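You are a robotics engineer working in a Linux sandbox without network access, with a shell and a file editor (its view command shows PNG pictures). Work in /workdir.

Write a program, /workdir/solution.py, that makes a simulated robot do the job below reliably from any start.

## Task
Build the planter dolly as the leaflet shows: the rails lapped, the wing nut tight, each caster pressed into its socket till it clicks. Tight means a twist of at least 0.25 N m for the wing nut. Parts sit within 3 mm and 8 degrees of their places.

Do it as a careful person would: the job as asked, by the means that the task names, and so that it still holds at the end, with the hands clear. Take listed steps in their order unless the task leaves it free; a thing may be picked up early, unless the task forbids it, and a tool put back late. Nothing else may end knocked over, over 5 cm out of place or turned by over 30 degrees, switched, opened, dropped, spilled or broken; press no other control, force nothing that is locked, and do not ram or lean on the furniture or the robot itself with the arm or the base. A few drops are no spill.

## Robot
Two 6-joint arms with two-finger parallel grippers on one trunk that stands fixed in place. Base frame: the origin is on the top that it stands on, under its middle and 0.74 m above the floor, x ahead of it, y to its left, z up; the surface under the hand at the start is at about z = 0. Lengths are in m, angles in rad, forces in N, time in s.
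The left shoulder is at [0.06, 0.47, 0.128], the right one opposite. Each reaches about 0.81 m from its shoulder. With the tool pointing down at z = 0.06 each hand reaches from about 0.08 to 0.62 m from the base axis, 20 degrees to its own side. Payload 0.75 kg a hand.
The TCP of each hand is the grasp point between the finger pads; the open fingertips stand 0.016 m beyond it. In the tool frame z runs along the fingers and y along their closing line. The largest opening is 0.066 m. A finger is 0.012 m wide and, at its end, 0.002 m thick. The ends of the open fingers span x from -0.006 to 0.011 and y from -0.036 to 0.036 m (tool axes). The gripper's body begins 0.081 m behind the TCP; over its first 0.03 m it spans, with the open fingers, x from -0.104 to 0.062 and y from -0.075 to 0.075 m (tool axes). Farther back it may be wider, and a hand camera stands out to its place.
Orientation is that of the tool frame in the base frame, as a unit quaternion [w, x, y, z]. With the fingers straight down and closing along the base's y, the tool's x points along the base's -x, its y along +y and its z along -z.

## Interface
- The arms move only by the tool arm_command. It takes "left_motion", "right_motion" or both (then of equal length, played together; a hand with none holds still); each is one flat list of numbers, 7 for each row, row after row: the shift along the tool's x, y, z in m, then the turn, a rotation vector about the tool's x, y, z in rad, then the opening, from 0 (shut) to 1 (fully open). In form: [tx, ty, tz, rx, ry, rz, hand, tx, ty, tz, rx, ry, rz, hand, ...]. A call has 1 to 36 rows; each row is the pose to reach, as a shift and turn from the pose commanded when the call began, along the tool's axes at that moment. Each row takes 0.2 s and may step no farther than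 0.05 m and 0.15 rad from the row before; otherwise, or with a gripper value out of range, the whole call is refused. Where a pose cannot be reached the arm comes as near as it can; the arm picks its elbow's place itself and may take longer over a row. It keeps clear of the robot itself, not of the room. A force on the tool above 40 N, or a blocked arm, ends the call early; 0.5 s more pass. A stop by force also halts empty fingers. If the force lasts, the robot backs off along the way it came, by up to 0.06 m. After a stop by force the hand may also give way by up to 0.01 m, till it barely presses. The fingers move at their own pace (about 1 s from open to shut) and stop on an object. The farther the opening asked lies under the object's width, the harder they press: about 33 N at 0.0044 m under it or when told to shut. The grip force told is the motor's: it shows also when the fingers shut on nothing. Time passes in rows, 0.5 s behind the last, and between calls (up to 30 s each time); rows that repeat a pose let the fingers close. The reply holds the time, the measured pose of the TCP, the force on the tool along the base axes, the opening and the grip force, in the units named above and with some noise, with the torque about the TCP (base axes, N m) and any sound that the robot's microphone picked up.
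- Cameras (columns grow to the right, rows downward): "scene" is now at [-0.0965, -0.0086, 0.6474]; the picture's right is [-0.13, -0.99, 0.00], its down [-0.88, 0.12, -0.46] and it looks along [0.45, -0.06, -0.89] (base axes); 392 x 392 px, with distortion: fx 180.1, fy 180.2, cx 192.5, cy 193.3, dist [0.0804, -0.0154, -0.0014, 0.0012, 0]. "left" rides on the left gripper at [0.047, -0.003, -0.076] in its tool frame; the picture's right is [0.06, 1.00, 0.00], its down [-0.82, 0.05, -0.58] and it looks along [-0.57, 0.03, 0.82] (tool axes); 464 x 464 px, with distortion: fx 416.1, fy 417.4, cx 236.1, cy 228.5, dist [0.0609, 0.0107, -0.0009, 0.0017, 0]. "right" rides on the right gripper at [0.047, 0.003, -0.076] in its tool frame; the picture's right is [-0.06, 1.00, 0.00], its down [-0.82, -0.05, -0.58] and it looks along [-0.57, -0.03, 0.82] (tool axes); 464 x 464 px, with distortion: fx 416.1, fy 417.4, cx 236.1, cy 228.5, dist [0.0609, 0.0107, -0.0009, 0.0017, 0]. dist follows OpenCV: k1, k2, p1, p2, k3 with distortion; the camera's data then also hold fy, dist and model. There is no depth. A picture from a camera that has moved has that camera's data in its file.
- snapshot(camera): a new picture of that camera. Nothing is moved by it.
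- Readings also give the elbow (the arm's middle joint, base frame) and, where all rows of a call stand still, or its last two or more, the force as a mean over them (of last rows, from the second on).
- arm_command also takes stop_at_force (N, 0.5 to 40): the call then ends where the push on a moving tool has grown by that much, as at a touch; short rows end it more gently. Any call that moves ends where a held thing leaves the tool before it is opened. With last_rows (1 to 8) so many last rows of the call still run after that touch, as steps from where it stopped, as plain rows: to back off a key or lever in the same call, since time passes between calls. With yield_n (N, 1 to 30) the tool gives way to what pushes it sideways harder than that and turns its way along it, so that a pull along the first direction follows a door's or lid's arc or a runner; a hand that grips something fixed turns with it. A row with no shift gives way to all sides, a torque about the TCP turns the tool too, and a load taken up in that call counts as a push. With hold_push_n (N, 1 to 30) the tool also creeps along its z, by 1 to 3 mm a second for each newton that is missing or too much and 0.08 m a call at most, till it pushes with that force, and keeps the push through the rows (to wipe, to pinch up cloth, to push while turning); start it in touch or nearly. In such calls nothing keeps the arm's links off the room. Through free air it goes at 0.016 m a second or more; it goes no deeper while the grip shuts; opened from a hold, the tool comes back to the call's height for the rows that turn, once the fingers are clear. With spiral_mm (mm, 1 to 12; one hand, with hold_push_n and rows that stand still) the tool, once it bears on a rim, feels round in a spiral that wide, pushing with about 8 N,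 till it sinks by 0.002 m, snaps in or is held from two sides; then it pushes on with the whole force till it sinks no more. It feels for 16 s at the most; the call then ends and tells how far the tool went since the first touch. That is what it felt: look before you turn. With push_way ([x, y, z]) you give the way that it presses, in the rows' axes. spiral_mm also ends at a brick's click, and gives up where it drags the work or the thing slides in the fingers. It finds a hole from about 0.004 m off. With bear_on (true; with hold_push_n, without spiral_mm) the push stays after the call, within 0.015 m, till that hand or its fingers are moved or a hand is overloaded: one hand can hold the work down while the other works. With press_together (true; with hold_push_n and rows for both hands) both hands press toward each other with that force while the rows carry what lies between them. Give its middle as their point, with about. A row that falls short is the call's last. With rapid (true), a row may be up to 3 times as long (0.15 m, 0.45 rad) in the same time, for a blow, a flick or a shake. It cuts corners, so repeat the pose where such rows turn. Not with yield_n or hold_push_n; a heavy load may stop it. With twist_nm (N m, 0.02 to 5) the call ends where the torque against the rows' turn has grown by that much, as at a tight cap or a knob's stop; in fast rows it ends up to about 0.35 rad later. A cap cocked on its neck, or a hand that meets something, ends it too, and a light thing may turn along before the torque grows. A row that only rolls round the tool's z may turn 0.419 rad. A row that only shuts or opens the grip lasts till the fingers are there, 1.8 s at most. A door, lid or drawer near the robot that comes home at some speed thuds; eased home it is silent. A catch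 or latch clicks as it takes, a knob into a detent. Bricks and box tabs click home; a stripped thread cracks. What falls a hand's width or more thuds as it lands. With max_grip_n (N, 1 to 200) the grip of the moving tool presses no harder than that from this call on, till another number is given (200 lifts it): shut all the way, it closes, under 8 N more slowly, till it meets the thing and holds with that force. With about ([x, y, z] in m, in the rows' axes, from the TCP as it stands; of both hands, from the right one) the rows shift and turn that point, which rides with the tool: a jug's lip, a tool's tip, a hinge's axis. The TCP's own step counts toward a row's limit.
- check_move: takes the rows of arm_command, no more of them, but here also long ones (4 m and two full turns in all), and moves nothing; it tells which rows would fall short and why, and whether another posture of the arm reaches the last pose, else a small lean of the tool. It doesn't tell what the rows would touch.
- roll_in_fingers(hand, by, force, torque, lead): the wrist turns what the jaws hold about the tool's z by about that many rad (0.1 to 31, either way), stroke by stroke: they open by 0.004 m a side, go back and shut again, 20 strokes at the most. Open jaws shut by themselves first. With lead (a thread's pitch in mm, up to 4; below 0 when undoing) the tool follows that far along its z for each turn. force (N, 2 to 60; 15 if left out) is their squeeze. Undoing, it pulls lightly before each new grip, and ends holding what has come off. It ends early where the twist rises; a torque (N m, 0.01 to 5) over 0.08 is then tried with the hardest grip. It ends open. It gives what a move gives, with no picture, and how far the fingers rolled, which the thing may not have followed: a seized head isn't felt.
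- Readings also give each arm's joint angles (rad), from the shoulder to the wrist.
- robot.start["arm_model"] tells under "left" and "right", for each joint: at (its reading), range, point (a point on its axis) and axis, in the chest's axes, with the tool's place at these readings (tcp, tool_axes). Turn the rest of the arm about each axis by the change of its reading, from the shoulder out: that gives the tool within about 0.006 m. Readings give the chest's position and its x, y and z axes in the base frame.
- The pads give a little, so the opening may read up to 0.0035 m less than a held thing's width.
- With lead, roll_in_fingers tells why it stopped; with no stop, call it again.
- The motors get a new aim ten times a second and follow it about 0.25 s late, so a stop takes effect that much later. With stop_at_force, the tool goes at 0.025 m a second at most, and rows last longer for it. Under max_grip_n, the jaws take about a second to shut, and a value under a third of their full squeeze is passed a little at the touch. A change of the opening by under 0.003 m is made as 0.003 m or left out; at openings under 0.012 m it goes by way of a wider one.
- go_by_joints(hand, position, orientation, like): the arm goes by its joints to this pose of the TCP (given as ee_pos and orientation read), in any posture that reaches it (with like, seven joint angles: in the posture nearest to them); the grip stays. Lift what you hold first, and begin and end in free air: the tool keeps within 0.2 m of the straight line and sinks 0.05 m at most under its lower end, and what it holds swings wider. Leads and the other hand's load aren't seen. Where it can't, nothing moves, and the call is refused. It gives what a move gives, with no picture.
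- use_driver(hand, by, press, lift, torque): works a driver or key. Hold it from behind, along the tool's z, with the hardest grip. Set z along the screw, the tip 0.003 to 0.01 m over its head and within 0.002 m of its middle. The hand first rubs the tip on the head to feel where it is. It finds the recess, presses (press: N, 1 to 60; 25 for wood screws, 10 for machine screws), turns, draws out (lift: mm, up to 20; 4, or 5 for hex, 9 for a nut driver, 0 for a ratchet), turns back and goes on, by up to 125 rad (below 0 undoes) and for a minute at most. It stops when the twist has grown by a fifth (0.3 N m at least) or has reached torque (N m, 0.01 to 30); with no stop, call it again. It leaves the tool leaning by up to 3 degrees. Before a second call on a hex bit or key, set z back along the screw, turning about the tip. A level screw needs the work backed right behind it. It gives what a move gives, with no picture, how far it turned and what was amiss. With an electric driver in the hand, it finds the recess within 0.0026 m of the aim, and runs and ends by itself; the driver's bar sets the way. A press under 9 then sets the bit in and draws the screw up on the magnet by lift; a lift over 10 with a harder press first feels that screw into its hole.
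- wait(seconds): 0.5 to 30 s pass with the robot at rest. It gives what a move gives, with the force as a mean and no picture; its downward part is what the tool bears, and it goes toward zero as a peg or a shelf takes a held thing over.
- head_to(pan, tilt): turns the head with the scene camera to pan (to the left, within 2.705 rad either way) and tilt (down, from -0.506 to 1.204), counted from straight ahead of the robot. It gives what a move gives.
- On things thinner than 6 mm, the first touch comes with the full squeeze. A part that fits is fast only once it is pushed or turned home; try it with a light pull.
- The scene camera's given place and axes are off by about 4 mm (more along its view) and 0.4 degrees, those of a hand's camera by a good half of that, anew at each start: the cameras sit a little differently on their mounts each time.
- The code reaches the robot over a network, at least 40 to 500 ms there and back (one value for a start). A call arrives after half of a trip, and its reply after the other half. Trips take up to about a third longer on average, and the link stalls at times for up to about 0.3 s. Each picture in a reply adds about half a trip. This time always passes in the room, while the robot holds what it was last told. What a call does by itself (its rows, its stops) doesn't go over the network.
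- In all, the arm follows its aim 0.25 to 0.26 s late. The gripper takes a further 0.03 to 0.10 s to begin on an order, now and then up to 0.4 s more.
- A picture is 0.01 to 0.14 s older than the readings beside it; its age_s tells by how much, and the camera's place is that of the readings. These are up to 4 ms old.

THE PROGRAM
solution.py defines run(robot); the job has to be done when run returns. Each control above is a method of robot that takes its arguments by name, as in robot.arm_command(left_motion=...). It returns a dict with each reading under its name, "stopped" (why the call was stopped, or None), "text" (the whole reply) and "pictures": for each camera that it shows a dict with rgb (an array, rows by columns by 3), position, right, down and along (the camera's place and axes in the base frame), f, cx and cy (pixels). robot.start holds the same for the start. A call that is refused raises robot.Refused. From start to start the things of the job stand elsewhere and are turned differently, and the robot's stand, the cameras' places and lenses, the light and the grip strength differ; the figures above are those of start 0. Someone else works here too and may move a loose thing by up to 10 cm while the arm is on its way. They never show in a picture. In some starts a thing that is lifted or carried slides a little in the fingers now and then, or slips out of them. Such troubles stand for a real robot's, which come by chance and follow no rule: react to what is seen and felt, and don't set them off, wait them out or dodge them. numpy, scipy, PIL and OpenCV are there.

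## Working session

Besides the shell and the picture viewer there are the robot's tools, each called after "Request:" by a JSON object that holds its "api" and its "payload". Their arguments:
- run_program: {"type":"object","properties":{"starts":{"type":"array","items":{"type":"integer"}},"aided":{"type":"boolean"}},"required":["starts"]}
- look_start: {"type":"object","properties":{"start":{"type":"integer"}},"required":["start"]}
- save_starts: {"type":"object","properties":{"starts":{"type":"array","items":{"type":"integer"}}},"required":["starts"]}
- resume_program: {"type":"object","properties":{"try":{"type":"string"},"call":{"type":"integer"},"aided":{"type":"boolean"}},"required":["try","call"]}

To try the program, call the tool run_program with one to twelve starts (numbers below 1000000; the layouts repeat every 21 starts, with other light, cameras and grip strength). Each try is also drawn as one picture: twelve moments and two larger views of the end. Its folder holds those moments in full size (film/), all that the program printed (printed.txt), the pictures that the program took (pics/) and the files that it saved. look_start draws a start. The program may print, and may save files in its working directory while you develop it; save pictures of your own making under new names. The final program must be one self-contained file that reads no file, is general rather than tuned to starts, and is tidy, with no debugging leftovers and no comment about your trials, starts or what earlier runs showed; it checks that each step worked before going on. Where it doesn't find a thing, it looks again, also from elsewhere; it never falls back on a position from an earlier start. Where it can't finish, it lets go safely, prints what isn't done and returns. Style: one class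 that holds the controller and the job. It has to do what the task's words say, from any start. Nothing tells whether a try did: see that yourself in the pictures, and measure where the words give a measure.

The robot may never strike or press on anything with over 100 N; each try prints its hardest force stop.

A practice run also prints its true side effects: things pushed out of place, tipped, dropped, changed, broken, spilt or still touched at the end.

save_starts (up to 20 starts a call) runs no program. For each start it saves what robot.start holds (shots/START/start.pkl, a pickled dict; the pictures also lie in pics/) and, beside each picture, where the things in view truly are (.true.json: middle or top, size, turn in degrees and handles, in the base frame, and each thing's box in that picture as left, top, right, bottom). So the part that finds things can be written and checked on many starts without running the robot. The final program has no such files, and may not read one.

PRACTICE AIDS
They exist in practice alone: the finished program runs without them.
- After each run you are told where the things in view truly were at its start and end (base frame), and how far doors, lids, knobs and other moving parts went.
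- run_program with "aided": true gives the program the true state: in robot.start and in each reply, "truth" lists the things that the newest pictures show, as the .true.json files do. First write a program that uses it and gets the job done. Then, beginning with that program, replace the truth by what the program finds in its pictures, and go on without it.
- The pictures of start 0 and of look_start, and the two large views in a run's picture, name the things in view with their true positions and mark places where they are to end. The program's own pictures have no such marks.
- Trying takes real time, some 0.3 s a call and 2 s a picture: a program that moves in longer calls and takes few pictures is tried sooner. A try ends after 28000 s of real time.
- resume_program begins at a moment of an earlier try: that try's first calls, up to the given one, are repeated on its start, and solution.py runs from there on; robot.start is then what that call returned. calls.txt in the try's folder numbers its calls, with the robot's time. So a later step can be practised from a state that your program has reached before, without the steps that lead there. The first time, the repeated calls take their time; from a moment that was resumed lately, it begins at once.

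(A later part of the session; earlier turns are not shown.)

```bash
cd /workdir; cat src/30_vision.py src/32_specks.py src/34_search.py
```

```text
# ---------------------------------------------------------------- pictures

GRADIENT_UNIT = np.float32(1 / 64)


def undistorted(picture):
    """A picture as a pinhole camera would see it, with its colour gradients."""
    height, width = picture['rgb'].shape[:2]
    f, cx, cy = picture['f'], picture['cx'], picture['cy']
    lens = np.array([[f, 0, cx], [0, picture.get('fy', f), cy], [0, 0, 1]])
    pinhole = np.array([[f, 0, cx], [0, f, cy], [0, 0, 1]])
    xs, ys = cv2.initUndistortRectifyMap(lens, np.array(picture.get('dist', [0] * 5), float), None, pinhole,
                                         (width, height), cv2.CV_32FC1)
    rgb = cv2.remap(picture['rgb'], xs, ys, cv2.INTER_CUBIC, borderMode=cv2.BORDER_REPLICATE)
    red, green, blue = cv2.split(cv2.GaussianBlur(np.sqrt(rgb.astype(np.float32) + 8) * 16, (0, 0), 0.7))
    colour = np.dstack([(red + green + blue) * 0.233, (red - blue) * 1.3, (green - (red + blue) / 2) * 1.3])
    left, _, right = np.linalg.svd(np.array([picture['right'], picture['down'], picture['along']]).T)
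    return Record(rgb=rgb, f=f, centre=np.array([cx, cy]), pinhole=pinhole,
                  pose=frame(left @ right, picture['position']),
                  free=(xs > 1) & (ys > 1) & (xs < width - 2) & (ys < height - 2),
                  gx=np.int16(cv2.Sobel(colour, cv2.CV_32F, 1, 0, scale=1 / 8) / GRADIENT_UNIT),
                  gy=np.int16(cv2.Sobel(colour, cv2.CV_32F, 0, 1, scale=1 / 8) / GRADIENT_UNIT))


def project(view, points):
    """Pixels of points given in the camera's frame."""
    return points[..., :2] / np.maximum(points[..., 2:], 0.01) * view.f + view.centre


def rays(view, pixels):
    return np.c_[(pixels - view.centre) / view.f, np.ones(len(pixels))]


def onto_table(camera, directions, height=0.0):
    directions = directions @ camera[:3, :3].T
    return camera[:3, 3] + directions * (height - camera[2, 3]) / np.minimum(directions[:, 2:], -1e-3)


def in_picture(view, points):
    """Which of these points, given in the camera's frame, fall on the picture's free part."""
    columns, rows = np.rint(project(view, points)).astype(int).T
    height, width = view.free.shape
    inside = (points[:, 2] > 0.02) & (columns >= 0) & (rows >= 0) & (columns < width) & (rows < height)
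    inside[inside] = view.free[rows[inside], columns[inside]]
    return inside


def silhouette(view, solids, pose):
    """The pixels that these solids cover; pose is in the camera's frame."""
    mask = np.zeros(view.free.shape, np.uint8)
    for part in solids:
        corners = apply(pose, part.corners)
        if corners[:, 2].max() > 0.01:
            outline = cv2.convexHull(project(view, corners).clip(-2e4, 2e4).astype(np.float32))
            cv2.fillConvexPoly(mask, np.rint(outline).astype(np.int32), 1)
    return mask


def disc(radius):
    return cv2.getStructuringElement(cv2.MORPH_ELLIPSE, (2 * radius + 1, 2 * radius + 1))


# ---------------------------------------------------------------- fitting shapes to edges

def hidden(solids, eye, points):
    """Which points the solids hide from the eye."""
    covered = np.zeros(len(points), bool)
    sight = points - eye
    length = np.einsum('ij,ij->i', sight, sight)
    for part in solids:
        nearest = eye + sight * np.clip(sight @ (part.middle - eye) / length, 0, 1)[:, None]
        close = np.flatnonzero(~covered & (np.linalg.norm(nearest - part.middle, axis=1) < part.radius))
        if len(close):
            room = -0.12 * MM - (part.planes[:, :3] @ eye + part.planes[:, 3])
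            rate = sight[close] @ part.planes[:, :3].T
            rate[np.abs(rate) < 1e-12] = 1e-12
            crossing = room / rate
            enters, leaves = np.where(rate < 0, crossing, 0).max(1), np.where(rate > 0, crossing, 1).min(1)
            covered[close] = enters.clip(0) < leaves.clip(None, 1)
    return covered


def edge_samples(model, pose, view, others=(), spacing=5.0):
    """Points along the edges that this view shows of a shape: place, pixel, normal in the picture, weight."""
    seen = inverse(view.pose) @ pose
    eye = inverse(seen)[:3, 3]
    left, right = (np.einsum('ij,ij->i', n, eye - model.start) > 0 for n in (model.left, model.right))
    weight = np.where(left != right, 1.0, left * model.crease)
    start, end, weight = model.start[weight > 0], model.end[weight > 0], weight[weight > 0]
    steps = np.linalg.norm(project(view, apply(seen, start)) - project(view, apply(seen, end)), axis=1) / spacing
    count = np.ceil(steps).clip(1, 150).astype(int)
    edge = np.repeat(np.arange(len(count)), count)
    share = (np.arange(len(edge)) - (np.cumsum(count) - count)[edge] + 0.5) / count[edge]
    points = start[edge] + (end - start)[edge] * share[:, None]
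    keep = in_picture(view, apply(seen, points))
    keep[keep] = ~hidden(model.solids, eye, points[keep] + unit(eye - points[keep]) * model.relief)
    for other in others:
        into = inverse(other.pose) @ pose
        keep[keep] = ~hidden(other.kind.shape.solids, apply(into, eye), apply(into, points[keep]))
    places = apply(seen, points[keep])
    along = (end - start)[edge[keep]] @ seen[:3, :3].T
    tangent = unit(along[:, :2] * places[:, 2:] - places[:, :2] * along[:, 2:])
    return Record(places=places, pixels=project(view, places), normals=np.c_[-tangent[:, 1], tangent[:, 0]],
                  weights=(weight * np.minimum(steps / count, 1))[edge[keep]])


def nearest_edges(view, samples, reach):
    """For each sample: how many pixels along its normal the likeliest edge lies, and how clear it is."""
    steps = np.arange(-reach - 1, reach + 2)
    grid = (samples.pixels[:, None] + samples.normals[:, None] * steps[:, None]).astype(np.float32)
    gx, gy = (cv2.remap(g, grid, None, cv2.INTER_LINEAR) * GRADIENT_UNIT for g in (view.gx, view.gy))
    across = ((gx * samples.normals[:, 0, None, None] + gy * samples.normals[:, 1, None, None]) ** 2).sum(2)
    strength = np.sqrt(across) * (across / ((gx * gx + gy * gy).sum(2) + 1e-3)) ** 2
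    middle = strength[:, 1:-1]
    peaks = (middle >= strength[:, :-2]) & (middle > strength[:, 2:]) & (middle > 1.2)
    merit = peaks * middle / (middle + 5) * np.exp(-0.5 * (steps[1:-1] / (0.7 * reach)) ** 2)
    best, each = merit.argmax(1), np.arange(len(merit))
    before, top, after = (strength[each, best + k] for k in range(3))
    between = np.clip(0.5 * (before - after) / np.minimum(before - 2 * top + after, -1e-6), -0.5, 0.5)
    return steps[best + 1] + between, np.where(merit[each, best] > 0, top / (top + 5), 0)


def edge_maps(view):
    """For each of eight directions across an edge: how clear such an edge is at or right beside each pixel."""
    gx, gy = view.gx * GRADIENT_UNIT, view.gy * GRADIENT_UNIT
    energy, maps = (gx * gx + gy * gy).sum(2) + 1e-3, []
    for angle in np.arange(8) * math.pi / 8:
        across = ((gx * math.cos(angle) + gy * math.sin(angle)) ** 2).sum(2)
        strength = np.sqrt(across) * (across / energy) ** 4
        maps.append(cv2.dilate(strength / (strength + 5), disc(2)) * view.free)
    return np.pad(maps, ((0, 0), (1, 1), (1, 1)))


def likely_moves(samples, view, centre, stray, swing):
    """The three moves over the table that best lay these samples on edges, within a shift of stray and a turn of
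    swing about the centre."""
    if len(samples.weights) < 8:
        return []
    some = slice(None, None, math.ceil(len(samples.weights) / 150))
    maps, into = edge_maps(view), inverse(view.pose)
    arms, normals = apply(view.pose, samples.places[some]) - centre, samples.normals[some]
    step = 3.5 * np.median(samples.places[:, 2]) / view.f
    shifts, turns = (np.linspace(-span, span, 2 * math.ceil(span / pace) + 1)
                     for span, pace in ((stray, step), (swing, step / np.linalg.norm(arms[:, :2], axis=1).max())))
    places = np.array(list(itertools.product(shifts, shifts, [0]))) + centre
    merits = []
    for turn in turns:
        pixels = project(view, apply(into, arms @ rz(turn).T + places[:, None]))
        columns, rows = np.rint(pixels + 1).astype(int).clip(0, np.array(maps.shape[:0:-1]) - 1).transpose(2, 0, 1)
        across = np.arctan2(normals[:, 1], normals[:, 0]) + turn * into[2, 2]
        merits.append(maps[np.rint(across * 8 / math.pi).astype(int) % 8, rows, columns] @ samples.weights[some])
    merits = np.reshape(merits, (len(turns), len(shifts), len(shifts)))
    peaks = sorted(np.argwhere(merits >= maximum_filter(merits, 5)), key=lambda peak: -merits[tuple(peak)])
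    return [frame(rz(turns[k]), centre + (shifts[i], shifts[j], 0)) @ frame(place=-centre) for k, i, j in peaks[:3]]


def fit(model, pose, views, axes, spread, others=(), farthest=10):
    """Moves a shape onto the edges in these views. spread: how far it may shift and turn about the given axes.

    The edges are sought up to farthest pixels off at first, then ever nearer.
    Returns its pose, the share of its outline that lies on edges (score), and that share for the direction
    in the axes' x-y plane that is least well borne out (weakest).
    """
    local, prior, twist = inverse(axes) @ pose, np.diag(1 / np.square(spread)), np.zeros(6)
    for reach in [r for r in (30, 22, 15, 10, 7, 5, 4, 3, 2, 2) if r <= farthest]:
        rows = []
        for view in views:
            samples = edge_samples(model, pose, view, others)
            if len(samples.weights):
                into = inverse(axes) @ view.pose
                pull = np.c_[samples.normals * view.f, -(samples.normals * (samples.pixels - view.centre)).sum(1)]
                pull = pull / samples.places[:, 2:] @ into[:3, :3].T
                lever = apply(into, samples.places) - twist[:3]
                rows.append(np.c_[pull, np.cross(lever, pull), samples.weights,
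                                  np.transpose(nearest_edges(view, samples, reach))])
        if sum(map(len, rows)) < 8:
            return Record(pose=pose, score=0.0, weakest=0.0)
        rows = np.concatenate(rows)
        slope, (weight, offset, clarity), step = rows[:, :6], rows[:, 6:].T, np.zeros(6)
        for _ in range(4):
            trust = weight * clarity / (1 + ((offset - slope @ step) / (0.25 * reach)) ** 2) ** 2 / (0.4 * reach) ** 2
            step = np.linalg.solve(slope.T @ (slope * trust[:, None]) + prior,
                                   slope.T @ (trust * offset) - prior @ twist)
        twist += step
        pose = axes @ from_twist(twist) @ local
    on_edge = weight * clarity * np.exp(-0.5 * (offset - slope @ step) ** 2)
    ways = np.square(unit(slope[:, :2]) @ np.array([rz(a * DEG)[0, :2] for a in range(0, 180, 5)]).T) ** 2
    return Record(pose=pose, score=on_edge.sum() / weight.sum(), weakest=(on_edge @ ways / (weight @ ways + 1)).min())


# ---------------------------------------------------------------- calibrating on the table's specks

# An arm's correction: its six joint offsets, the twist of its camera about the TCP, the twist of its base.
CORRECTION_SPREAD = np.array([15, 10, 10, 45, 30, 55, 0.2, 0.2, 0.3, 4, 4, 4, 5, 5, 2, 6, 6, 0.1]) / 1000


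def true_mount(views):
    """Where the camera that took these views sits on its gripper, going by the open fingertips in them."""
    given = views[0].mount
    fingers = Record(f=views[0].f, centre=views[0].centre, pose=given, free=np.ones_like(views[0].free),
                     gx=np.median([view.gx for view in views], 0), gy=np.median([view.gy for view in views], 0))
    found = fit(fingertip_outline(), np.eye(4), [fingers], np.eye(4), (0.01,) * 3 + (1e-4,) * 3, (), 30)
    return inverse(found.pose) @ given if found.score > 0.3 else given


def table_to_picture(view, origin, cell, height=0.0):
    """The homography from a grid on a level plane (rows along x, columns along y) into the picture."""
    grid = np.array([[0, cell, origin[0]], [cell, 0, origin[1]], [0, 0, height], [0, 0, 1]])
    return view.pinhole @ inverse(view.pose)[:3] @ grid


def find_specks(view, size=520, half=18):
    """The clearest light specks on the table: the ray to each, and the pattern round it seen from above."""
    bare = cv2.medianBlur(np.uint8(view.colours[TABLE]), 11) & view.free & (view.warmth < 0.5)
    origin = onto_table(view.pose, np.array([[0.0, 0.0, 1.0]]))[0, :2] - size * MM / 2
    homography = table_to_picture(view, origin, MM)
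    flat, bare = (cv2.warpPerspective(np.float32(layer), homography, (size, size),
                                      flags=cv2.INTER_LINEAR | cv2.WARP_INVERSE_MAP)
                  for layer in (view.warmth, cv2.erode(bare.astype(np.uint8), disc(4))))
    fine, coarse = (cv2.GaussianBlur(flat * bare, (0, 0), s) / (cv2.GaussianBlur(bare, (0, 0), s) + 1e-3)
                    for s in (1.3, 7))
    pattern = (fine - coarse) * bare
    peaks = (pattern >= cv2.dilate(pattern, disc(4))) & (cv2.erode(bare, disc(4)) > 0.99)
    rows, columns = np.nonzero(peaks[half:-half, half:-half])
    best = np.argsort(-pattern[rows + half, columns + half])[:120]
    offsets = np.arange(-half, half + 1, 2)
    window = np.exp(-0.5 * (offsets[:, None] ** 2 + offsets ** 2) / (0.6 * half) ** 2)
    pattern = np.tanh(pattern / 0.04)
    patches = [(pattern[r:r + 2 * half + 1:2, c:c + 2 * half + 1:2] * window).ravel()
               for r, c in zip(rows[best], columns[best])]
    pixels = np.c_[columns[best] + half, rows[best] + half, np.ones(len(best))] @ homography.T
    return Record(rays=rays(view, pixels[:, :2] / pixels[:, 2:]),
                  patterns=unit(np.reshape(patches, (len(best), window.size))))


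def base_error(hand, correction):
    return frame(place=SHOULDER[hand]) @ from_twist(correction[12:]) @ frame(place=-SHOULDER[hand])


def camera_pose(view, correction):
    """Where a hand camera truly was."""
    tool = base_error(view.hand, correction) @ forward(view.hand, view.q + correction[:6])
    return tool @ from_twist(correction[6:12]) @ view.mount


def matching_specks(views, reach, likeness):
    """The specks that two views share: (first view, second view, rays in the first, rays in the second)."""
    places = [onto_table(view.pose, view.specks.rays)[:, :2] for view in views]
    matches = []
    for (i, first), (j, second) in itertools.combinations(enumerate(views), 2):
        near = np.linalg.norm(places[i][:, None] - places[j], axis=2) < reach
        alike = first.specks.patterns @ second.specks.patterns.T * near
        if alike.size:
            a, b = np.nonzero((alike > likeness) & (alike >= alike.max(0)) & (alike >= alike.max(1)[:, None]))
            if len(a) >= 4:
                matches.append((i, j, first.specks.rays[a], second.specks.rays[b]))
    return matches


def adjusted(views, matches, corrections, scales):
    """The corrections of both arms that bring matching specks together, and what is left between them."""
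    def misses(values):
        cameras = [camera_pose(view, values.reshape(2, -1)[HANDS.index(view.hand)]) for view in views]
        return np.concatenate([(onto_table(cameras[i], a) - onto_table(cameras[j], b))[:, :2]
                               / (cameras[i][2, 3] + cameras[j][2, 3]) * 0.7 for i, j, a, b in matches])

    values = np.concatenate([corrections[hand] for hand in HANDS])
    prior = np.diag(1 / np.tile(CORRECTION_SPREAD, 2) ** 2)
    for scale in scales:
        miss = misses(values)
        slope = np.array([(misses(values + step) - miss).ravel() for step in np.eye(len(values)) * 1e-5]).T / 1e-5
        trust = np.repeat(1 / (1 + (miss ** 2).sum(1) / scale ** 2) ** 2, 2) / scale ** 2
        values -= np.linalg.solve(slope.T @ (slope * trust[:, None]) + prior,
                                  slope.T @ (trust * miss.ravel()) + prior @ values)
    return dict(zip(HANDS, values.reshape(2, -1))), np.linalg.norm(misses(values), axis=1)


# ---------------------------------------------------------------- finding things

WORK_AREA = np.array([[-0.04, -0.76], [0.76, 0.76]])
CLOSE_SPREAD, SEATED_SPREAD = (0.004, 0.004, 0.0005, 0.001, 0.001, 0.04), (0.004, 0.004, 0.004, 0.02, 0.02, 0.2)
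FLAT_SPREAD, FREE_SPREAD = (0.01, 0.01, 0.0006, 0.003, 0.003, 0.2), (0.008, 0.008, 0.008, 0.25, 0.25, 0.2)


def classify(view, tints):
    """Adds to the view which pixels may show the table, grey parts, wood or an orange socket.

    Colours count from the blue table top's. tints collects how that looks to this camera, for views with little of it.
    """
    red, green, blue = cv2.split(np.log(cv2.GaussianBlur(view.rgb.astype(np.float32), (0, 0), 0.8) + 8))
    warmth, redness = red - blue, red - green
    table = view.free & (np.abs(warmth - np.percentile(warmth[view.free], 20)) < 0.1)
    tints.append((np.median(warmth[table]), np.median(redness[table])))
    usual = np.median(tints[:30], axis=0)
    tint = tints[-1] if abs(tints[-1][0] - usual[0]) < 0.1 else np.float32(usual)
    warmth, redness = warmth - tint[0], redness - tint[1]
    brightest = view.rgb.max(2)
    glare = brightest > 245
    orange = (warmth > np.where(glare, 0.75, 0.85)) & (redness > np.where(glare, 0.33, 0.47))
    wood = (warmth > np.where(glare, 0.18, 0.4)) & ((warmth < 1.1) | (redness < np.where(glare, 0.45, 0.62)))
    view.colours = {TABLE: warmth < 0.13, GREY: (warmth >= 0.13) & (warmth < 0.42), WOOD: wood, ORANGE: orange}
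    view.warmth, view.hue = np.float16(warmth), np.float16(redness - 0.45 * warmth)


def outline_in(view, item):
    return silhouette(view, item.kind.shape.solids, inverse(view.pose) @ item.pose)


def unexplained(view, things):
    """The weight of each pixel as a sign of something new: none where a known thing accounts for it."""
    weight = view.free.astype(np.float16)
    for item in things:
        covers = cv2.dilate(outline_in(view, item), disc(2)) > 0
        if item.kind.colour is None or item.kind is LEAFLET:
            weight[covers] = 0
        else:
            weight[covers & view.colours[item.kind.colour]] = -0.3
    return np.where(view.free, weight, 0)


def overhead(views, weights, colour, height, area, cell):
    """Seen from above at this height: +1 where the views agree on the colour, -1 where none shows it."""
    size = np.ceil((area[1] - area[0]) / cell).astype(int)
    total = np.zeros((*size, 2), np.float32)
    for view, weight in zip(views, map(np.float32, weights)):
        layers = np.dstack([np.where(view.colours[colour], weight, -np.abs(weight)), np.abs(weight)])
        total += cv2.warpPerspective(layers, table_to_picture(view, area[0], cell, height), size[::-1],
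                                     flags=cv2.INTER_LINEAR | cv2.WARP_INVERSE_MAP)
    return total[..., 0] / np.maximum(total[..., 1], 0.8)


def table_area(views):
    """The part of the work area that the table top covers."""
    bare = overhead(views, [view.free for view in views], TABLE, 0, WORK_AREA, 4 * MM) > 0.5
    columns = np.flatnonzero(bare.mean(0) > 0.15)[[0, -1]]
    return np.c_[WORK_AREA[:, 0], WORK_AREA[0, 1] + columns * 4 * MM]


def footprint(model, pose, cell, half):
    """A shape seen from above, in a square of cells round the origin."""
    mask = np.zeros((2 * half + 1, 2 * half + 1), np.uint8)
    for part in model.solids:
        corners = (apply(pose, part.corners)[:, 1::-1] / cell + half) * 16
        cv2.fillConvexPoly(mask, cv2.convexHull(np.rint(corners).astype(np.int32)), 1, shift=4)
    return mask


def proposals(of_kind, views, weights, area, floor):
    """The poses, resting at the height floor, at which a kind's footprint best matches its colour."""
    model = of_kind.shape
    cell = max(1.5 * MM, model.radius / 38)
    half = math.ceil(model.radius / cell) + 4
    found = []
    for way in of_kind.rests:
        level = 0 if of_kind is LEAFLET else apply(way.pose, model.middle)[2] * (1 if of_kind.colour == GREY else 1.5)
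        signs = overhead(views, weights, of_kind.colour, floor + level, area, cell)
        if signs.max() < 0.3:
            continue
        yaws = np.linspace(0, way.period, max(1, round(way.period * model.radius / cell / 3)), endpoint=False)
        poses = [frame(rz(yaw)) @ way.pose for yaw in yaws]
        best, choice = np.full(signs.shape, -1, np.float32), np.zeros(signs.shape, int)
        for k, pose in enumerate(poses):
            inner = footprint(model, pose, cell, half)
            border = cv2.dilate(inner, disc(4)) - cv2.dilate(inner, disc(1))
            stamp = inner / inner.sum() - 0.35 * border / border.sum()
            match = cv2.filter2D(signs, -1, stamp, borderType=cv2.BORDER_CONSTANT)
            choice[match > best] = k
            best = np.maximum(best, match)
        for row, column in zip(*np.nonzero((best >= cv2.dilate(best, disc(3))) & (best > 0.15))):
            place = np.r_[area[0] + cell * np.array([row, column]), floor]
            found.append((best[row, column], shifted(poses[choice[row, column]], place)))
    return sorted(found, key=lambda pair: -pair[0])[:12]


def facing(views, item):
    """The views that show a good part of this thing, best first."""
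    points = apply(item.pose, item.kind.shape.skin[::7])
    shares = [in_picture(view, apply(inverse(view.pose), points)).mean() for view in views]
    merit = [share / np.linalg.norm(view.pose[:3, 3] - middle_of(item)) for share, view in zip(shares, views)]
    return [views[k] for k in np.argsort(merit)[::-1] if shares[k] > 0.35 * max(shares) and shares[k] > 0.05]


def neighbours(item, things, reach=0.06):
    return [other for other in things if other is not item
            and spacing_of(item, other) < other.kind.shape.radius + item.kind.shape.radius + reach]


def colour_match(item, views, weights):
    """The share of a thing's outline that has its colour in these views, and how well its hue suits it."""
    right = wrong = hue = 0
    for view, weight in zip(views, weights):
        inside = cv2.erode(outline_in(view, item), disc(1)) > 0
        hits = inside & view.colours[item.kind.colour] & (weight > 0)
        right, hue = right + hits.sum(), hue + view.hue[hits].sum(dtype=float)
        wrong += np.abs(weight[inside & ~hits]).sum(dtype=float)
    return right / (right + wrong + 20), item.kind.hue * hue / (right + 1)


def examined(item, views, things, weights):
    """Fits a proposed thing to the views and returns how well it is borne out by edges and colour."""
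    chosen = facing(views, item)[:4]
    others = neighbours(item, things)
    flat = max((fit(item.kind.shape, item.pose, chosen, frame(place=middle_of(item)), FLAT_SPREAD, others, reach)
                for reach in ((10, 22) if item.kind.colour == WOOD else (10,))), key=lambda found: found.score)
    item.pose, score = flat.pose, flat.score
    if len(chosen) > 1 and item.kind is not LEAFLET:
        free = fit(item.kind.shape, item.pose, chosen, frame(place=middle_of(item)), FREE_SPREAD, others)
        if free.score > score + 0.08 and apply(free.pose, item.kind.shape.corners)[:, 2].min() > -2 * MM:
            item.pose, score = free.pose, free.score - 0.04
    share, hue = colour_match(item, chosen, [w for view in chosen for v, w in zip(views, weights) if v is view])
    return score * min(1.0, share / 0.7) ** 2 + hue


def candidates(of_kind, count, views, things, weights, area):
    """Likely things of a kind, on the table or on top of the wooden things."""
    floors = [(area, 0.0)]
    for item in things if of_kind.name in GRASPS else ():
        corners = apply(item.pose, item.kind.shape.corners)
        span = np.array([corners.min(0)[:2] - of_kind.shape.radius, corners.max(0)[:2] + of_kind.shape.radius])
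        if item.kind.colour == WOOD:
            floors.append((span, item.pose[2, 3] + (36 if item.kind is CASTER_BLOCK else 26) * MM))
    places = [pair for span, floor in floors for pair in proposals(of_kind, views, weights, span, floor)]
    return [thing(of_kind, pose) for _, pose in sorted(places, key=lambda pair: -pair[0])[:count]]


def leaning(item, views, things):
    """The thing at about this place, in whichever attitude suits the edges in the views best."""
    model, middle = item.kind.shape, middle_of(item)
    chosen, others = facing(views, item)[:3], neighbours(item, things)
    if item.kind in RAILS:
        turns = [rz(heading(item.pose)) @ ry(pitch * DEG) @ rx(roll * DEG)
                 for roll in range(0, 360, 45) for pitch in (0, 10, -10)]
        floors, reach = (0, 0.018), 22
    else:
        turns = Rotation.random(60 if item.kind is SOCKET else 300, 0).as_matrix()
        floors, reach = [apply(item.pose, model.corners)[:, 2].min()], 10
    poses = [shifted(resting(model, turn, floor), middle * [1, 1, 0]) for turn in turns for floor in floors]
    fits = [fit(model, pose, chosen, frame(place=apply(pose, model.middle)), FREE_SPREAD, others, reach)
            for pose in poses]
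    best = max(fits, key=lambda found: found.score * (apply(found.pose, model.corners)[:, 2].min() > -3 * MM))
    return thing(item.kind, best.pose)


def discover(kinds, views, things, area, last_seen=(), askew=False):
    """Looks in the views, also where they last were, for the things of these kinds that are not among the known.

    askew: they may have fallen over or lean on something, as a rail near its last place always may.
    """
    weights = [unexplained(view, things) for view in views]
    missing = {k.name: k.count - sum(item.kind is k for item in things) for k in kinds}
    tried = [item for k in kinds if missing[k.name]
             for item in candidates(k, 3 * missing[k.name] + 3, views, things, weights, area)]
    fallen = []
    for k, item in enumerate(tried):
        former, earlier = ([spacing_of(item, other) for other in others if other.kind is item.kind]
                           for others in (last_seen, tried[:k]))
        if (askew or item.kind in RAILS and min(former, default=1) < 0.2) and min(earlier, default=1) > 12 * MM:
            fallen.append(leaning(item, views, things))
    tried += [thing(item.kind, item.pose) for item in last_seen if missing.get(item.kind.name)]
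    merits = [(examined(item, views, things, weights) - doubt, item)
              for items, doubt in ((tried, 0), (fallen, 0.05)) for item in items]
    found = []
    for merit, item in sorted(merits, key=lambda pair: -pair[0]):
        if merit > 0.25 and missing[item.kind.name]:
            if (height_map(found)[cell_of(apply(item.pose, item.kind.shape.skin))] > 0).mean() < 0.3:
                found.append(item)
                missing[item.kind.name] -= 1
    return found
```

```bash
cd /workdir; cat src/40_helpers.py src/42_grasps.py src/50_motion.py
```

```text
# ---------------------------------------------------------------- the gripper's room

GRIPPER_BODY = gripper_body()
BODY_POINTS = skin(GRIPPER_BODY, 20 * MM)
SHUT_FINGER_POINTS = skin([finger_solid(1, 0)], 6 * MM)
BALL = solid(40 * unit(np.array([d for d in itertools.product((-1, 0, 1), repeat=3) if any(d)], float)) * 1.4)


def gripper_points(width):
    finger = SHUT_FINGER_POINTS + [0, width / 2, 0]
    return np.r_[finger, finger * [1, -1, 1], BODY_POINTS]


def row_count(hand, start, end, stride):
    """How many rows a move between two sets of joint angles takes."""
    poses = [forward(hand, q) for q in np.linspace(start, end, 7)]
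    distance, angle = np.max([apart(a, b) for a, b in itertools.pairwise(poses)], axis=0) * 6
    return max(1, math.ceil(max(distance / stride, angle / 0.135)))


# ---------------------------------------------------------------- grasps

FINGERTIP = 16 * MM
ACROSS_X, ACROSS_Y, ACROSS_Z = rz(-90 * DEG), np.eye(3), rx(90 * DEG)


def pinches(point, across, width, angles, reaches, pad=4, cost=0.0, early=0):
    """Tool poses in a part's frame that pinch it at a point (mm), closing along the y axis of the turn across.

    angles: how far the tool leans, about that axis, from pointing down that turn's z; reaches: how far the
    fingertips go past the point; pad: where the point lies along the tool's x; early: how far above its
    seat the part has to be let go.
    """
    grasps = []
    for angle, flip, reach in itertools.product(angles, (0, math.pi), reaches):
        turn = across @ ry(angle * DEG) @ TOOL_DOWN @ rz(flip)
        spot = np.array([pad * MM, 0, FINGERTIP - reach * MM])
        grasps.append(Record(pose=frame(turn, np.array(point) * MM - turn @ spot), spot=spot, width=width * MM,
                             cost=cost + 0.1 * (max(reaches) - reach), early=early * MM))
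    return grasps


def rail_grasps(places, cost):
    """Across the rail; a grasp costs more the farther off the middle it is, or if the camera faces away from it."""
    grasps = []
    for x, side in itertools.product(places, (1, -1)):
        for grasp in pinches((side * x, 0, 13), ACROSS_Y, 45, range(-30, 31, 10), (9,), cost=cost + x / 50):
            grasp.cost += 3.0 * (side * grasp.pose[0, 0] < 0)
            grasps.append(grasp)
    return grasps


def both_ways(*angles):
    return [sign * angle for angle in angles for sign in (1, -1)]


TIPPED = [0, *both_ways(20, 35, 40, 45, 50, 55, 60, 75, 90, 105, 120, 135, 160)]
STEEP = both_ways(70, 90, 110)
GRASPS = {
    BOLT_RAIL.name: rail_grasps((34, 50, 70), 0),
    CROSS_RAIL.name: rail_grasps((42, 55, 75), 8)
    + pinches((0, 0, 23.2), ACROSS_Y, 45, (0, -10, 10), (3,), pad=4.75, early=10),
    SOCKET.name: pinches((0, 0, 26), ACROSS_X, 24, range(-180, 180, 10), (4.5,))
    + pinches((0, 0, 9), ACROSS_X, 15, both_ways(120, 135, 145, 170), (4.5,), cost=2),
    NUT.name: pinches((0, 0, 16.3), ACROSS_X, 41, TIPPED, (5, 3.5))
    + pinches((0, 0, 16.3), ACROSS_X, 41, both_ways(120), (2,), cost=3)
    + pinches((0, 0, 6.3), ACROSS_Z, 12.6, (0, 180), (3,), pad=4.75, cost=2),
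    CASTER.name: pinches(AXLE, ACROSS_X, 46, TIPPED, (5.5,))
    + pinches(AXLE, ry(30 * DEG) @ ACROSS_X, 46, STEEP, (5.5,), cost=1)
    + pinches(AXLE, ry(60 * DEG) @ ACROSS_X, 46, STEEP, (5.5,), cost=1.5)
    + [grasp for tread in (-55, -20, 15, 50, 85) for grasp in
       pinches(ry(tread * DEG) @ UP * 18 + AXLE, ACROSS_Y, 19, (tread - 15, tread, tread + 15), (4.5,), cost=1)]
    + [grasp for roll in (0, -22, 22) for z, angles in ((-11, both_ways(110)), (-18.5, STEEP))
       for grasp in pinches((0, 0, z), rz(roll * DEG) @ ACROSS_X, 7.8, angles, (4.5,), pad=4.75, cost=3 - z / 9)],
}
NUT_TURNING = pinches((0, 0, 10.5), rz(-19 * DEG), 18, (0,), (4,), pad=0.5)
RAIL_TURNING = [grasp for roll, width, depth in ((0, 45, 26), (90, 26, 45), (180, 45, 26), (270, 26, 45))
                for x in both_ways(65, 90) for grasp in
                pinches(rx(roll * DEG) @ (x, 0, depth / 2 - 13) + UP * 13, rx(roll * DEG), width,
                        np.sign(x) * np.array([38, 45]), (9,), cost=abs(x) / 30)]
LAYOVERS = {of_kind.name: [way.pose for way in of_kind.rests[:2 if of_kind is NUT else 3]] for of_kind in SMALL_PARTS}
LAYOVERS |= {rail.name: [resting(rail.shape, ry(pitch * DEG)) for pitch in (0, 90, -90)] for rail in RAILS}


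def pokes(point, width, lean):
    """Tool poses that set the fingertips, this far apart, down on a point of a part: upright, or with this lean."""
    return [grasp for tilt, count, cost in ((np.eye(3), 6, 0), (lean, 12, 2)) for k in range(count)
            for grasp in pinches(point, rz(k * 30 * DEG) @ tilt, width, (0,), (0,), cost=cost)]


PRESSES = {CROSS_RAIL.name: [g for x in (-18, 18) for g in pinches((x, 0, 26), ACROSS_X, 0, (0,), (0,))],
           SOCKET.name: pokes((0, 0, 31), 14, ry(12 * DEG)), CASTER.name: pokes((12, 0, 58), 0, rx(18 * DEG))}
SWEEPS = [grasp for y in (0, 6, -6) for across, cost in ((ACROSS_Y, 0), (ACROSS_X, 1))
          for grasp in pinches((0, y, 0), across, 0, (0, 25, -25), (0,), cost=cost + abs(y) / 8)]


def entry(tip, travel, safe):
    """How a part goes in (mm): its leading point's z, that point's way from mouth to seat, and how far it
    must be in before the hand may let go."""
    return Record(tip=np.array([0, 0, tip * MM]), travel=travel * MM, safe=safe * MM)


ENTRIES = {CROSS_RAIL.name: entry(13, 27, 15.8), NUT.name: entry(0, 14, 2), SOCKET.name: entry(0, 19, 6),
           CASTER.name: entry(-25.2, 25.2, 8)}


def spun(pose, count=24):
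    """A pose turned in even steps about its own z."""
    return [pose @ frame(rz(k * 2 * math.pi / count)) for k in range(count)]


def same_looking(item):
    """The poses in which a part would look as it does now."""
    return spun(item.pose) if item.kind is SOCKET else [item.pose]


def one_of_each(ways):
    """Of ways sorted by cost, the cheapest for each hand and grasp."""
    return sorted({(way.hand, id(way.grasp)): way for way in ways[::-1]}.values(), key=lambda way: way.cost)


def strain(q):
    """How awkward a posture is: it grows near the joints' limits."""
    return 2 * np.exp(-np.minimum(q - JOINT_LOW, JOINT_HIGH - q) / 0.15).sum()


GRIP_SPREAD = (0.004, 0.001, 0.004, 0.05, 0.08, 0.05)
SLIPS = [(0, 0, 0, roll, 0, yaw) for roll, yaw in ((0, 0), *itertools.product(both_ways(0.07), repeat=2))]
SLIPS += [(x, 0, z, 0, swing, 0) for swing in (0, *both_ways(0.15, 0.3, 0.5))
          for z in (0, 0.005, -0.005, 0.01) for x in (0, 0.005, -0.005)]
TOUCH_FORCE, BLOCKING_FORCE, SEAT_TOLERANCE, CREEP = 7, 16, 3.5 * MM, np.array([0.85, 1, 0.85, 1, 1, 1])
RETRIES = [(0, 0, 0)] * 2 + [(1.6, 0, 1), (-1.6, 0, -1), (0, 1.6, 0), (0, -1.6, 0), (0, 0, 0)]
RETRIES += [(x, y, 0) for x, y in itertools.product(both_ways(1.6), repeat=2)]
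JAW_GAP, BACK_OFF, HOVER, CLIMB, SWEEP, GRIP_TOLERANCE = 7 * MM, 55 * MM, 45 * MM, 70 * MM, 35 * MM, 5 * MM
LEVELS = 0.05, 0.08, 0.12, 0.16, 0.22
SITE_MARGIN, LAYOVER_COST, SETBACKS = 12 * MM, 3.0, 8
LAPPED = frame(rz(90 * DEG))
STEPS = CROSS_RAIL, NUT, SOCKET, CASTER
NUT_PITCH, NUT_SWING, NUT_TWIST, STROKE_END = 1.25 * MM, 56 * MM, 0.4, 2.6


class DollyBuilder:
    """The robot's controller, its picture of the table, and the job."""

    def __init__(self, robot):
        self.robot = robot
        self.arms = {hand: Record(play=np.zeros(6), opening=1.0, correction=np.zeros(18), base=np.eye(4),
                                  tints=[], held=None, grasp=None, grip=None) for hand in HANDS}
        self.in_work = thing(CASTER, np.eye(4))
        self.read(robot.start)
        for hand, arm in self.arms.items():
            arm.mount = inverse(forward(hand, arm.q)) @ undistorted(robot.start['pictures'][hand]).pose
        self.robot_parts = [thing(MAST, np.eye(4))]
        self.robot_parts += [thing(ARM_BASE, frame(place=SHOULDER[hand] * [1, 1, 0])) for hand in HANDS]
        self.things, self.walls = [thing(UNSEEN, np.eye(4))], walls((0, 0))
        self.area = self.site = None
        self.mishaps = Counter()

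    # ------------------------------------------------------------ moving

    def read(self, reply):
        self.reply = reply
        for sound in re.findall('snap|click|pop', str(reply.get('heard'))):
            self.in_work.clicked = sound != 'pop'
            self.in_work.done &= self.in_work.clicked
        for hand, arm in self.arms.items():
            q = np.delete(reply[f'{hand}_joint angles'], 2) * READING_SIGN[hand]
            turn = Rotation.from_quat(np.roll(reply[f'{hand}_orientation'], -1)).as_matrix()
            arm.q = nearby_joints(hand, q, frame(turn, reply[f'{hand}_ee_pos']))
            arm.width = reply[f'{hand}_width']

    def tool(self, hand, q=None):
        """The tool's true pose, now or at these joint readings."""
        arm = self.arms[hand]
        return arm.base @ forward(hand, (arm.q if q is None else q) + arm.correction[:6])

    def joints(self, hand, pose, spare=0.0):
        """The joint readings at which the tool truly has this pose; None if that is out of range."""
        arm = self.arms[hand]
        q = backward(hand, inverse(arm.base) @ pose)
        if q is None:
            return None
        q -= arm.correction[:6]
        return q if (q > JOINT_LOW + spare).all() and (q < JOINT_HIGH - spare).all() else None

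    def send(self, hand, poses, **options):
        """Plays rows that are given as poses in the frame of the commanded tool."""
        arm = self.arms[hand]
        rows = [float(value) for pose in poses for value in (*to_twist(pose), arm.opening)]
        self.read(self.robot.arm_command(**{f'{hand}_motion': rows}, **options))
        if arm.held and abs(arm.width - arm.grasp.width) > GRIP_TOLERANCE:
            lost, arm.held = arm.held, None
            lost.pose = lost.pose if lost.built else self.tool(hand) @ arm.grip
            raise RuntimeError(f'the {lost.kind.name} slipped out of the fingers')

    def follow(self, hand, path, stride=0.035, slack=1.0, **options):
        """Moves through joint waypoints, leading each joint by its sag and its friction. False if it was stopped."""
        arm = self.arms[hand]
        q, command = arm.q, arm.q + sag(hand, arm.q) + arm.play
        origin, steps, play = command, [], arm.play
        for goal in path:
            ahead = np.where(np.abs(goal - q) > 0.001, JOINT_PLAY * np.sign(goal - q), play if steps else 0)
            ahead = play + (ahead - play) * slack
            start, end = q + sag(hand, q) + ahead, goal + sag(hand, goal) + ahead
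            if np.abs(start - command).max() > 0.004:
                count = row_count(hand, command, start, 0.03)
                steps += [(row, q) for row in np.linspace(command, start, count + 1)[1:]]
            count = row_count(hand, start, end, stride)
            steps += [(start + (end - start) * k / count, q + (goal - q) * k / count) for k in range(1, count + 1)]
            q, command, play = goal, end, ahead
        for first in range(0, len(steps), 36):
            chunk, into = steps[first:first + 36], inverse(forward(hand, origin))
            before = steps[max(first + len(chunk) - 3, 0)][1] if len(steps) > 3 else arm.q
            self.send(hand, [into @ forward(hand, row) for row, _ in chunk], **options)
            origin = chunk[-1][0]
            if self.reply['stopped']:
                arm.play = np.zeros(6)
                return False
        moved = np.abs(arm.q - before) > 0.0015
        arm.play = np.where(moved & ((arm.q - before) * (q - before) > 0), JOINT_PLAY * np.sign(q - before),
                            np.clip(origin - arm.q - sag(hand, arm.q), -JOINT_PLAY, JOINT_PLAY))
        return True

    def line(self, hand, start, end, step=0.012):
        """Joint waypoints along a straight line between two tool poses; None if it leaves the arm's range."""
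        twist = to_twist(inverse(start) @ end)
        count = math.ceil(max(np.linalg.norm(twist[:3]) / step, np.linalg.norm(twist[3:]) / 0.1, 1))
        path = [self.joints(hand, start @ from_twist(twist * k / count), -0.04) for k in range(1, count + 1)]
        return None if any(q is None for q in path) else path

    def glide(self, hand, pose, **options):
        path = self.line(hand, self.tool(hand), pose)
        if path is None:
            raise RuntimeError(f'the {hand} arm cannot move straight there')
        return self.follow(hand, path, **options)

    def nudge(self, hand, point, target, **options):
        """Brings a point of the tool frame a short way to the target with the wrist held still; returns its miss."""
        q = self.arms[hand].q.copy()
        _, points, axes = arm_chain(hand, q)
        for _ in range(2):
            place = apply(self.tool(hand, q), point)
            q[:3] += np.linalg.solve(np.cross(axes[:3], place - points[:3]).T, target - place)
        self.follow(hand, [q], **options)
        return apply(self.tool(hand), point) - target

    def settle(self, hand, point, target, tolerance, tries=4):
        """Takes out the miss between a point of the tool frame and the target; returns what is left of it."""
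        miss = apply(self.tool(hand), point) - target
        for _ in range(tries):
            if self.reply['stopped'] or self.reply[f'{hand}_contact_force'][2] > BLOCKING_FORCE:
                raise RuntimeError(f'the {hand} hand has met something on its way down')
            if np.linalg.norm(miss * [1, 1, 0.6]) < tolerance:
                break
            miss = self.nudge(hand, point, target, slack=0.85)
            self.note('settle', miss * 1000)
        return np.linalg.norm(miss)

    def bear(self, hand, force, turn=0.0, stride=0.3, **options):
        """Presses straight down with the blocked tool, and then turns it about its axis."""
        arm = self.arms[hand]
        rest = arm.q + sag(hand, arm.q)
        start, end = rest + arm.play, rest + bearing(hand, arm.q, force)
        end[5] = start[5]
        steps = [*np.linspace(start, end, math.ceil(np.abs(end - start).max() / 0.01) + 1)[1:]]
        steps += [*np.linspace(end, end + np.eye(6)[5] * turn, math.ceil(abs(turn) / stride) + 2)[1:]]
        self.send(hand, [inverse(forward(hand, start)) @ forward(hand, row) for row in steps], **options)
        arm.play = np.zeros(6) if self.reply['stopped'] else steps[-1] - arm.q - sag(hand, arm.q)

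    def relax(self, hand):
        """Takes the commands back to where the joints are, so that the tool presses on nothing."""
        self.follow(hand, [self.arms[hand].q])

    def ease(self, hand, height):
        """Raises the command of a blocked tool so that it bears on nothing any more."""
        self.send(hand, [frame(place=self.tool(hand)[2, :3] * height)])

    def set_jaws(self, hand, width):
        self.arms[hand].opening = opening_for(width)
        self.send(hand, [np.eye(4)])

    def terrain(self, without=()):
        return height_map([item for item in self.things + self.robot_parts + self.walls
                           if not any(item is other for other in [*without, *(a.held for a in self.arms.values())])])

    def moving_points(self, hand):
        """Points on the gripper and on what it holds, in the tool frame."""
        arm = self.arms[hand]
        points = gripper_points(arm.width)
        return np.r_[points, apply(arm.grip, arm.held.kind.shape.skin)] if arm.held else points

    def raised(self, hand, q, level, points):
        """Waypoints that lift the tool till its lowest point is at this level, drawing it in where the reach ends."""
        pose = self.tool(hand, q)
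        rise = level - apply(pose, points)[:, 2].min()
        if rise < 3 * MM:
            return [q]
        inward = unit((SHOULDER[hand] - pose[:3, 3]) * [1, 1, 0])
        for pull in (0, 0.1, 0.25, 0.5, -0.25):
            path = self.line(hand, pose, shifted(pose, rise * (UP + pull * inward)), 0.03)
            if path:
                return [q, *path]
        return None

    def route(self, hand, start, goal, heights, levels):
        """The lowest way between these joint angles that stays well over the heights; empty if there is none."""
        points = self.moving_points(hand)
        for level in levels:
            up, down = (self.raised(hand, q, level, points) for q in (start, goal))
            if up and down:
                count = 2 * row_count(hand, up[-1], down[-1], 0.03)
                across = np.linspace(up[-1], down[-1], count + 1)
                if all(headroom(heights, apply(self.tool(hand, q), points)) > 14 * MM for q in across[1:-1]):
                    return up[1:] + down[::-1]
        return []

    def routes(self, hand, goal):
        """Ways to these joint angles: straight or by a detour, with ever less room beside them."""
        ends, heights = (self.arms[hand].q, goal), self.terrain()
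        detours = [[]] + [[self.joints(hand, shifted(self.tool(hand, q), (*aside, 0.06))) for q in chosen]
                          for aside in ((0.07, 0), (-0.07, 0), (0, 0.07), (0, -0.07), (0.15, 0))
                          for chosen in (ends[:1], ends[1:], ends)]
        detours += [[np.r_[pan * SIDE[hand], -0.2, 1.7, q[3:]] for q in ends] for pan in (-0.8, 0)]
        for margin, levels in ((14, LEVELS), (8, LEVELS), (8, [0.33]), (2, LEVELS)):
            wide = widened(heights, margin * MM)
            for stops in ([ends[0], *detour, goal] for detour in detours if all(q is not None for q in detour)):
                legs = [self.route(hand, *leg, wide, levels) for leg in itertools.pairwise(stops)]
                if all(legs):
                    yield sum(legs, [])

    def travel(self, hand, goal):
        """Brings the arm to these joint angles through free air, with the other arm out of the way."""
        for other in HANDS:
            if other != hand and self.tool(other)[1, 3] * SIDE[other] < 0.48:
                self.park(other)
        self.go(hand, goal)

    def go(self, hand, goal):
        path = next(self.routes(hand, goal), None)
        if path is None:
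            raise RuntimeError(f'there is no free way for the {hand} arm')
        if not self.follow(hand, path):
            raise RuntimeError(f'the {hand} arm was stopped on its way')

    def park(self, hand):
        self.go(hand, self.joints(hand, frame(rz(0.6 * SIDE[hand]) @ TOOL_DOWN, (0.31, 0.56 * SIDE[hand], 0.24))))
```

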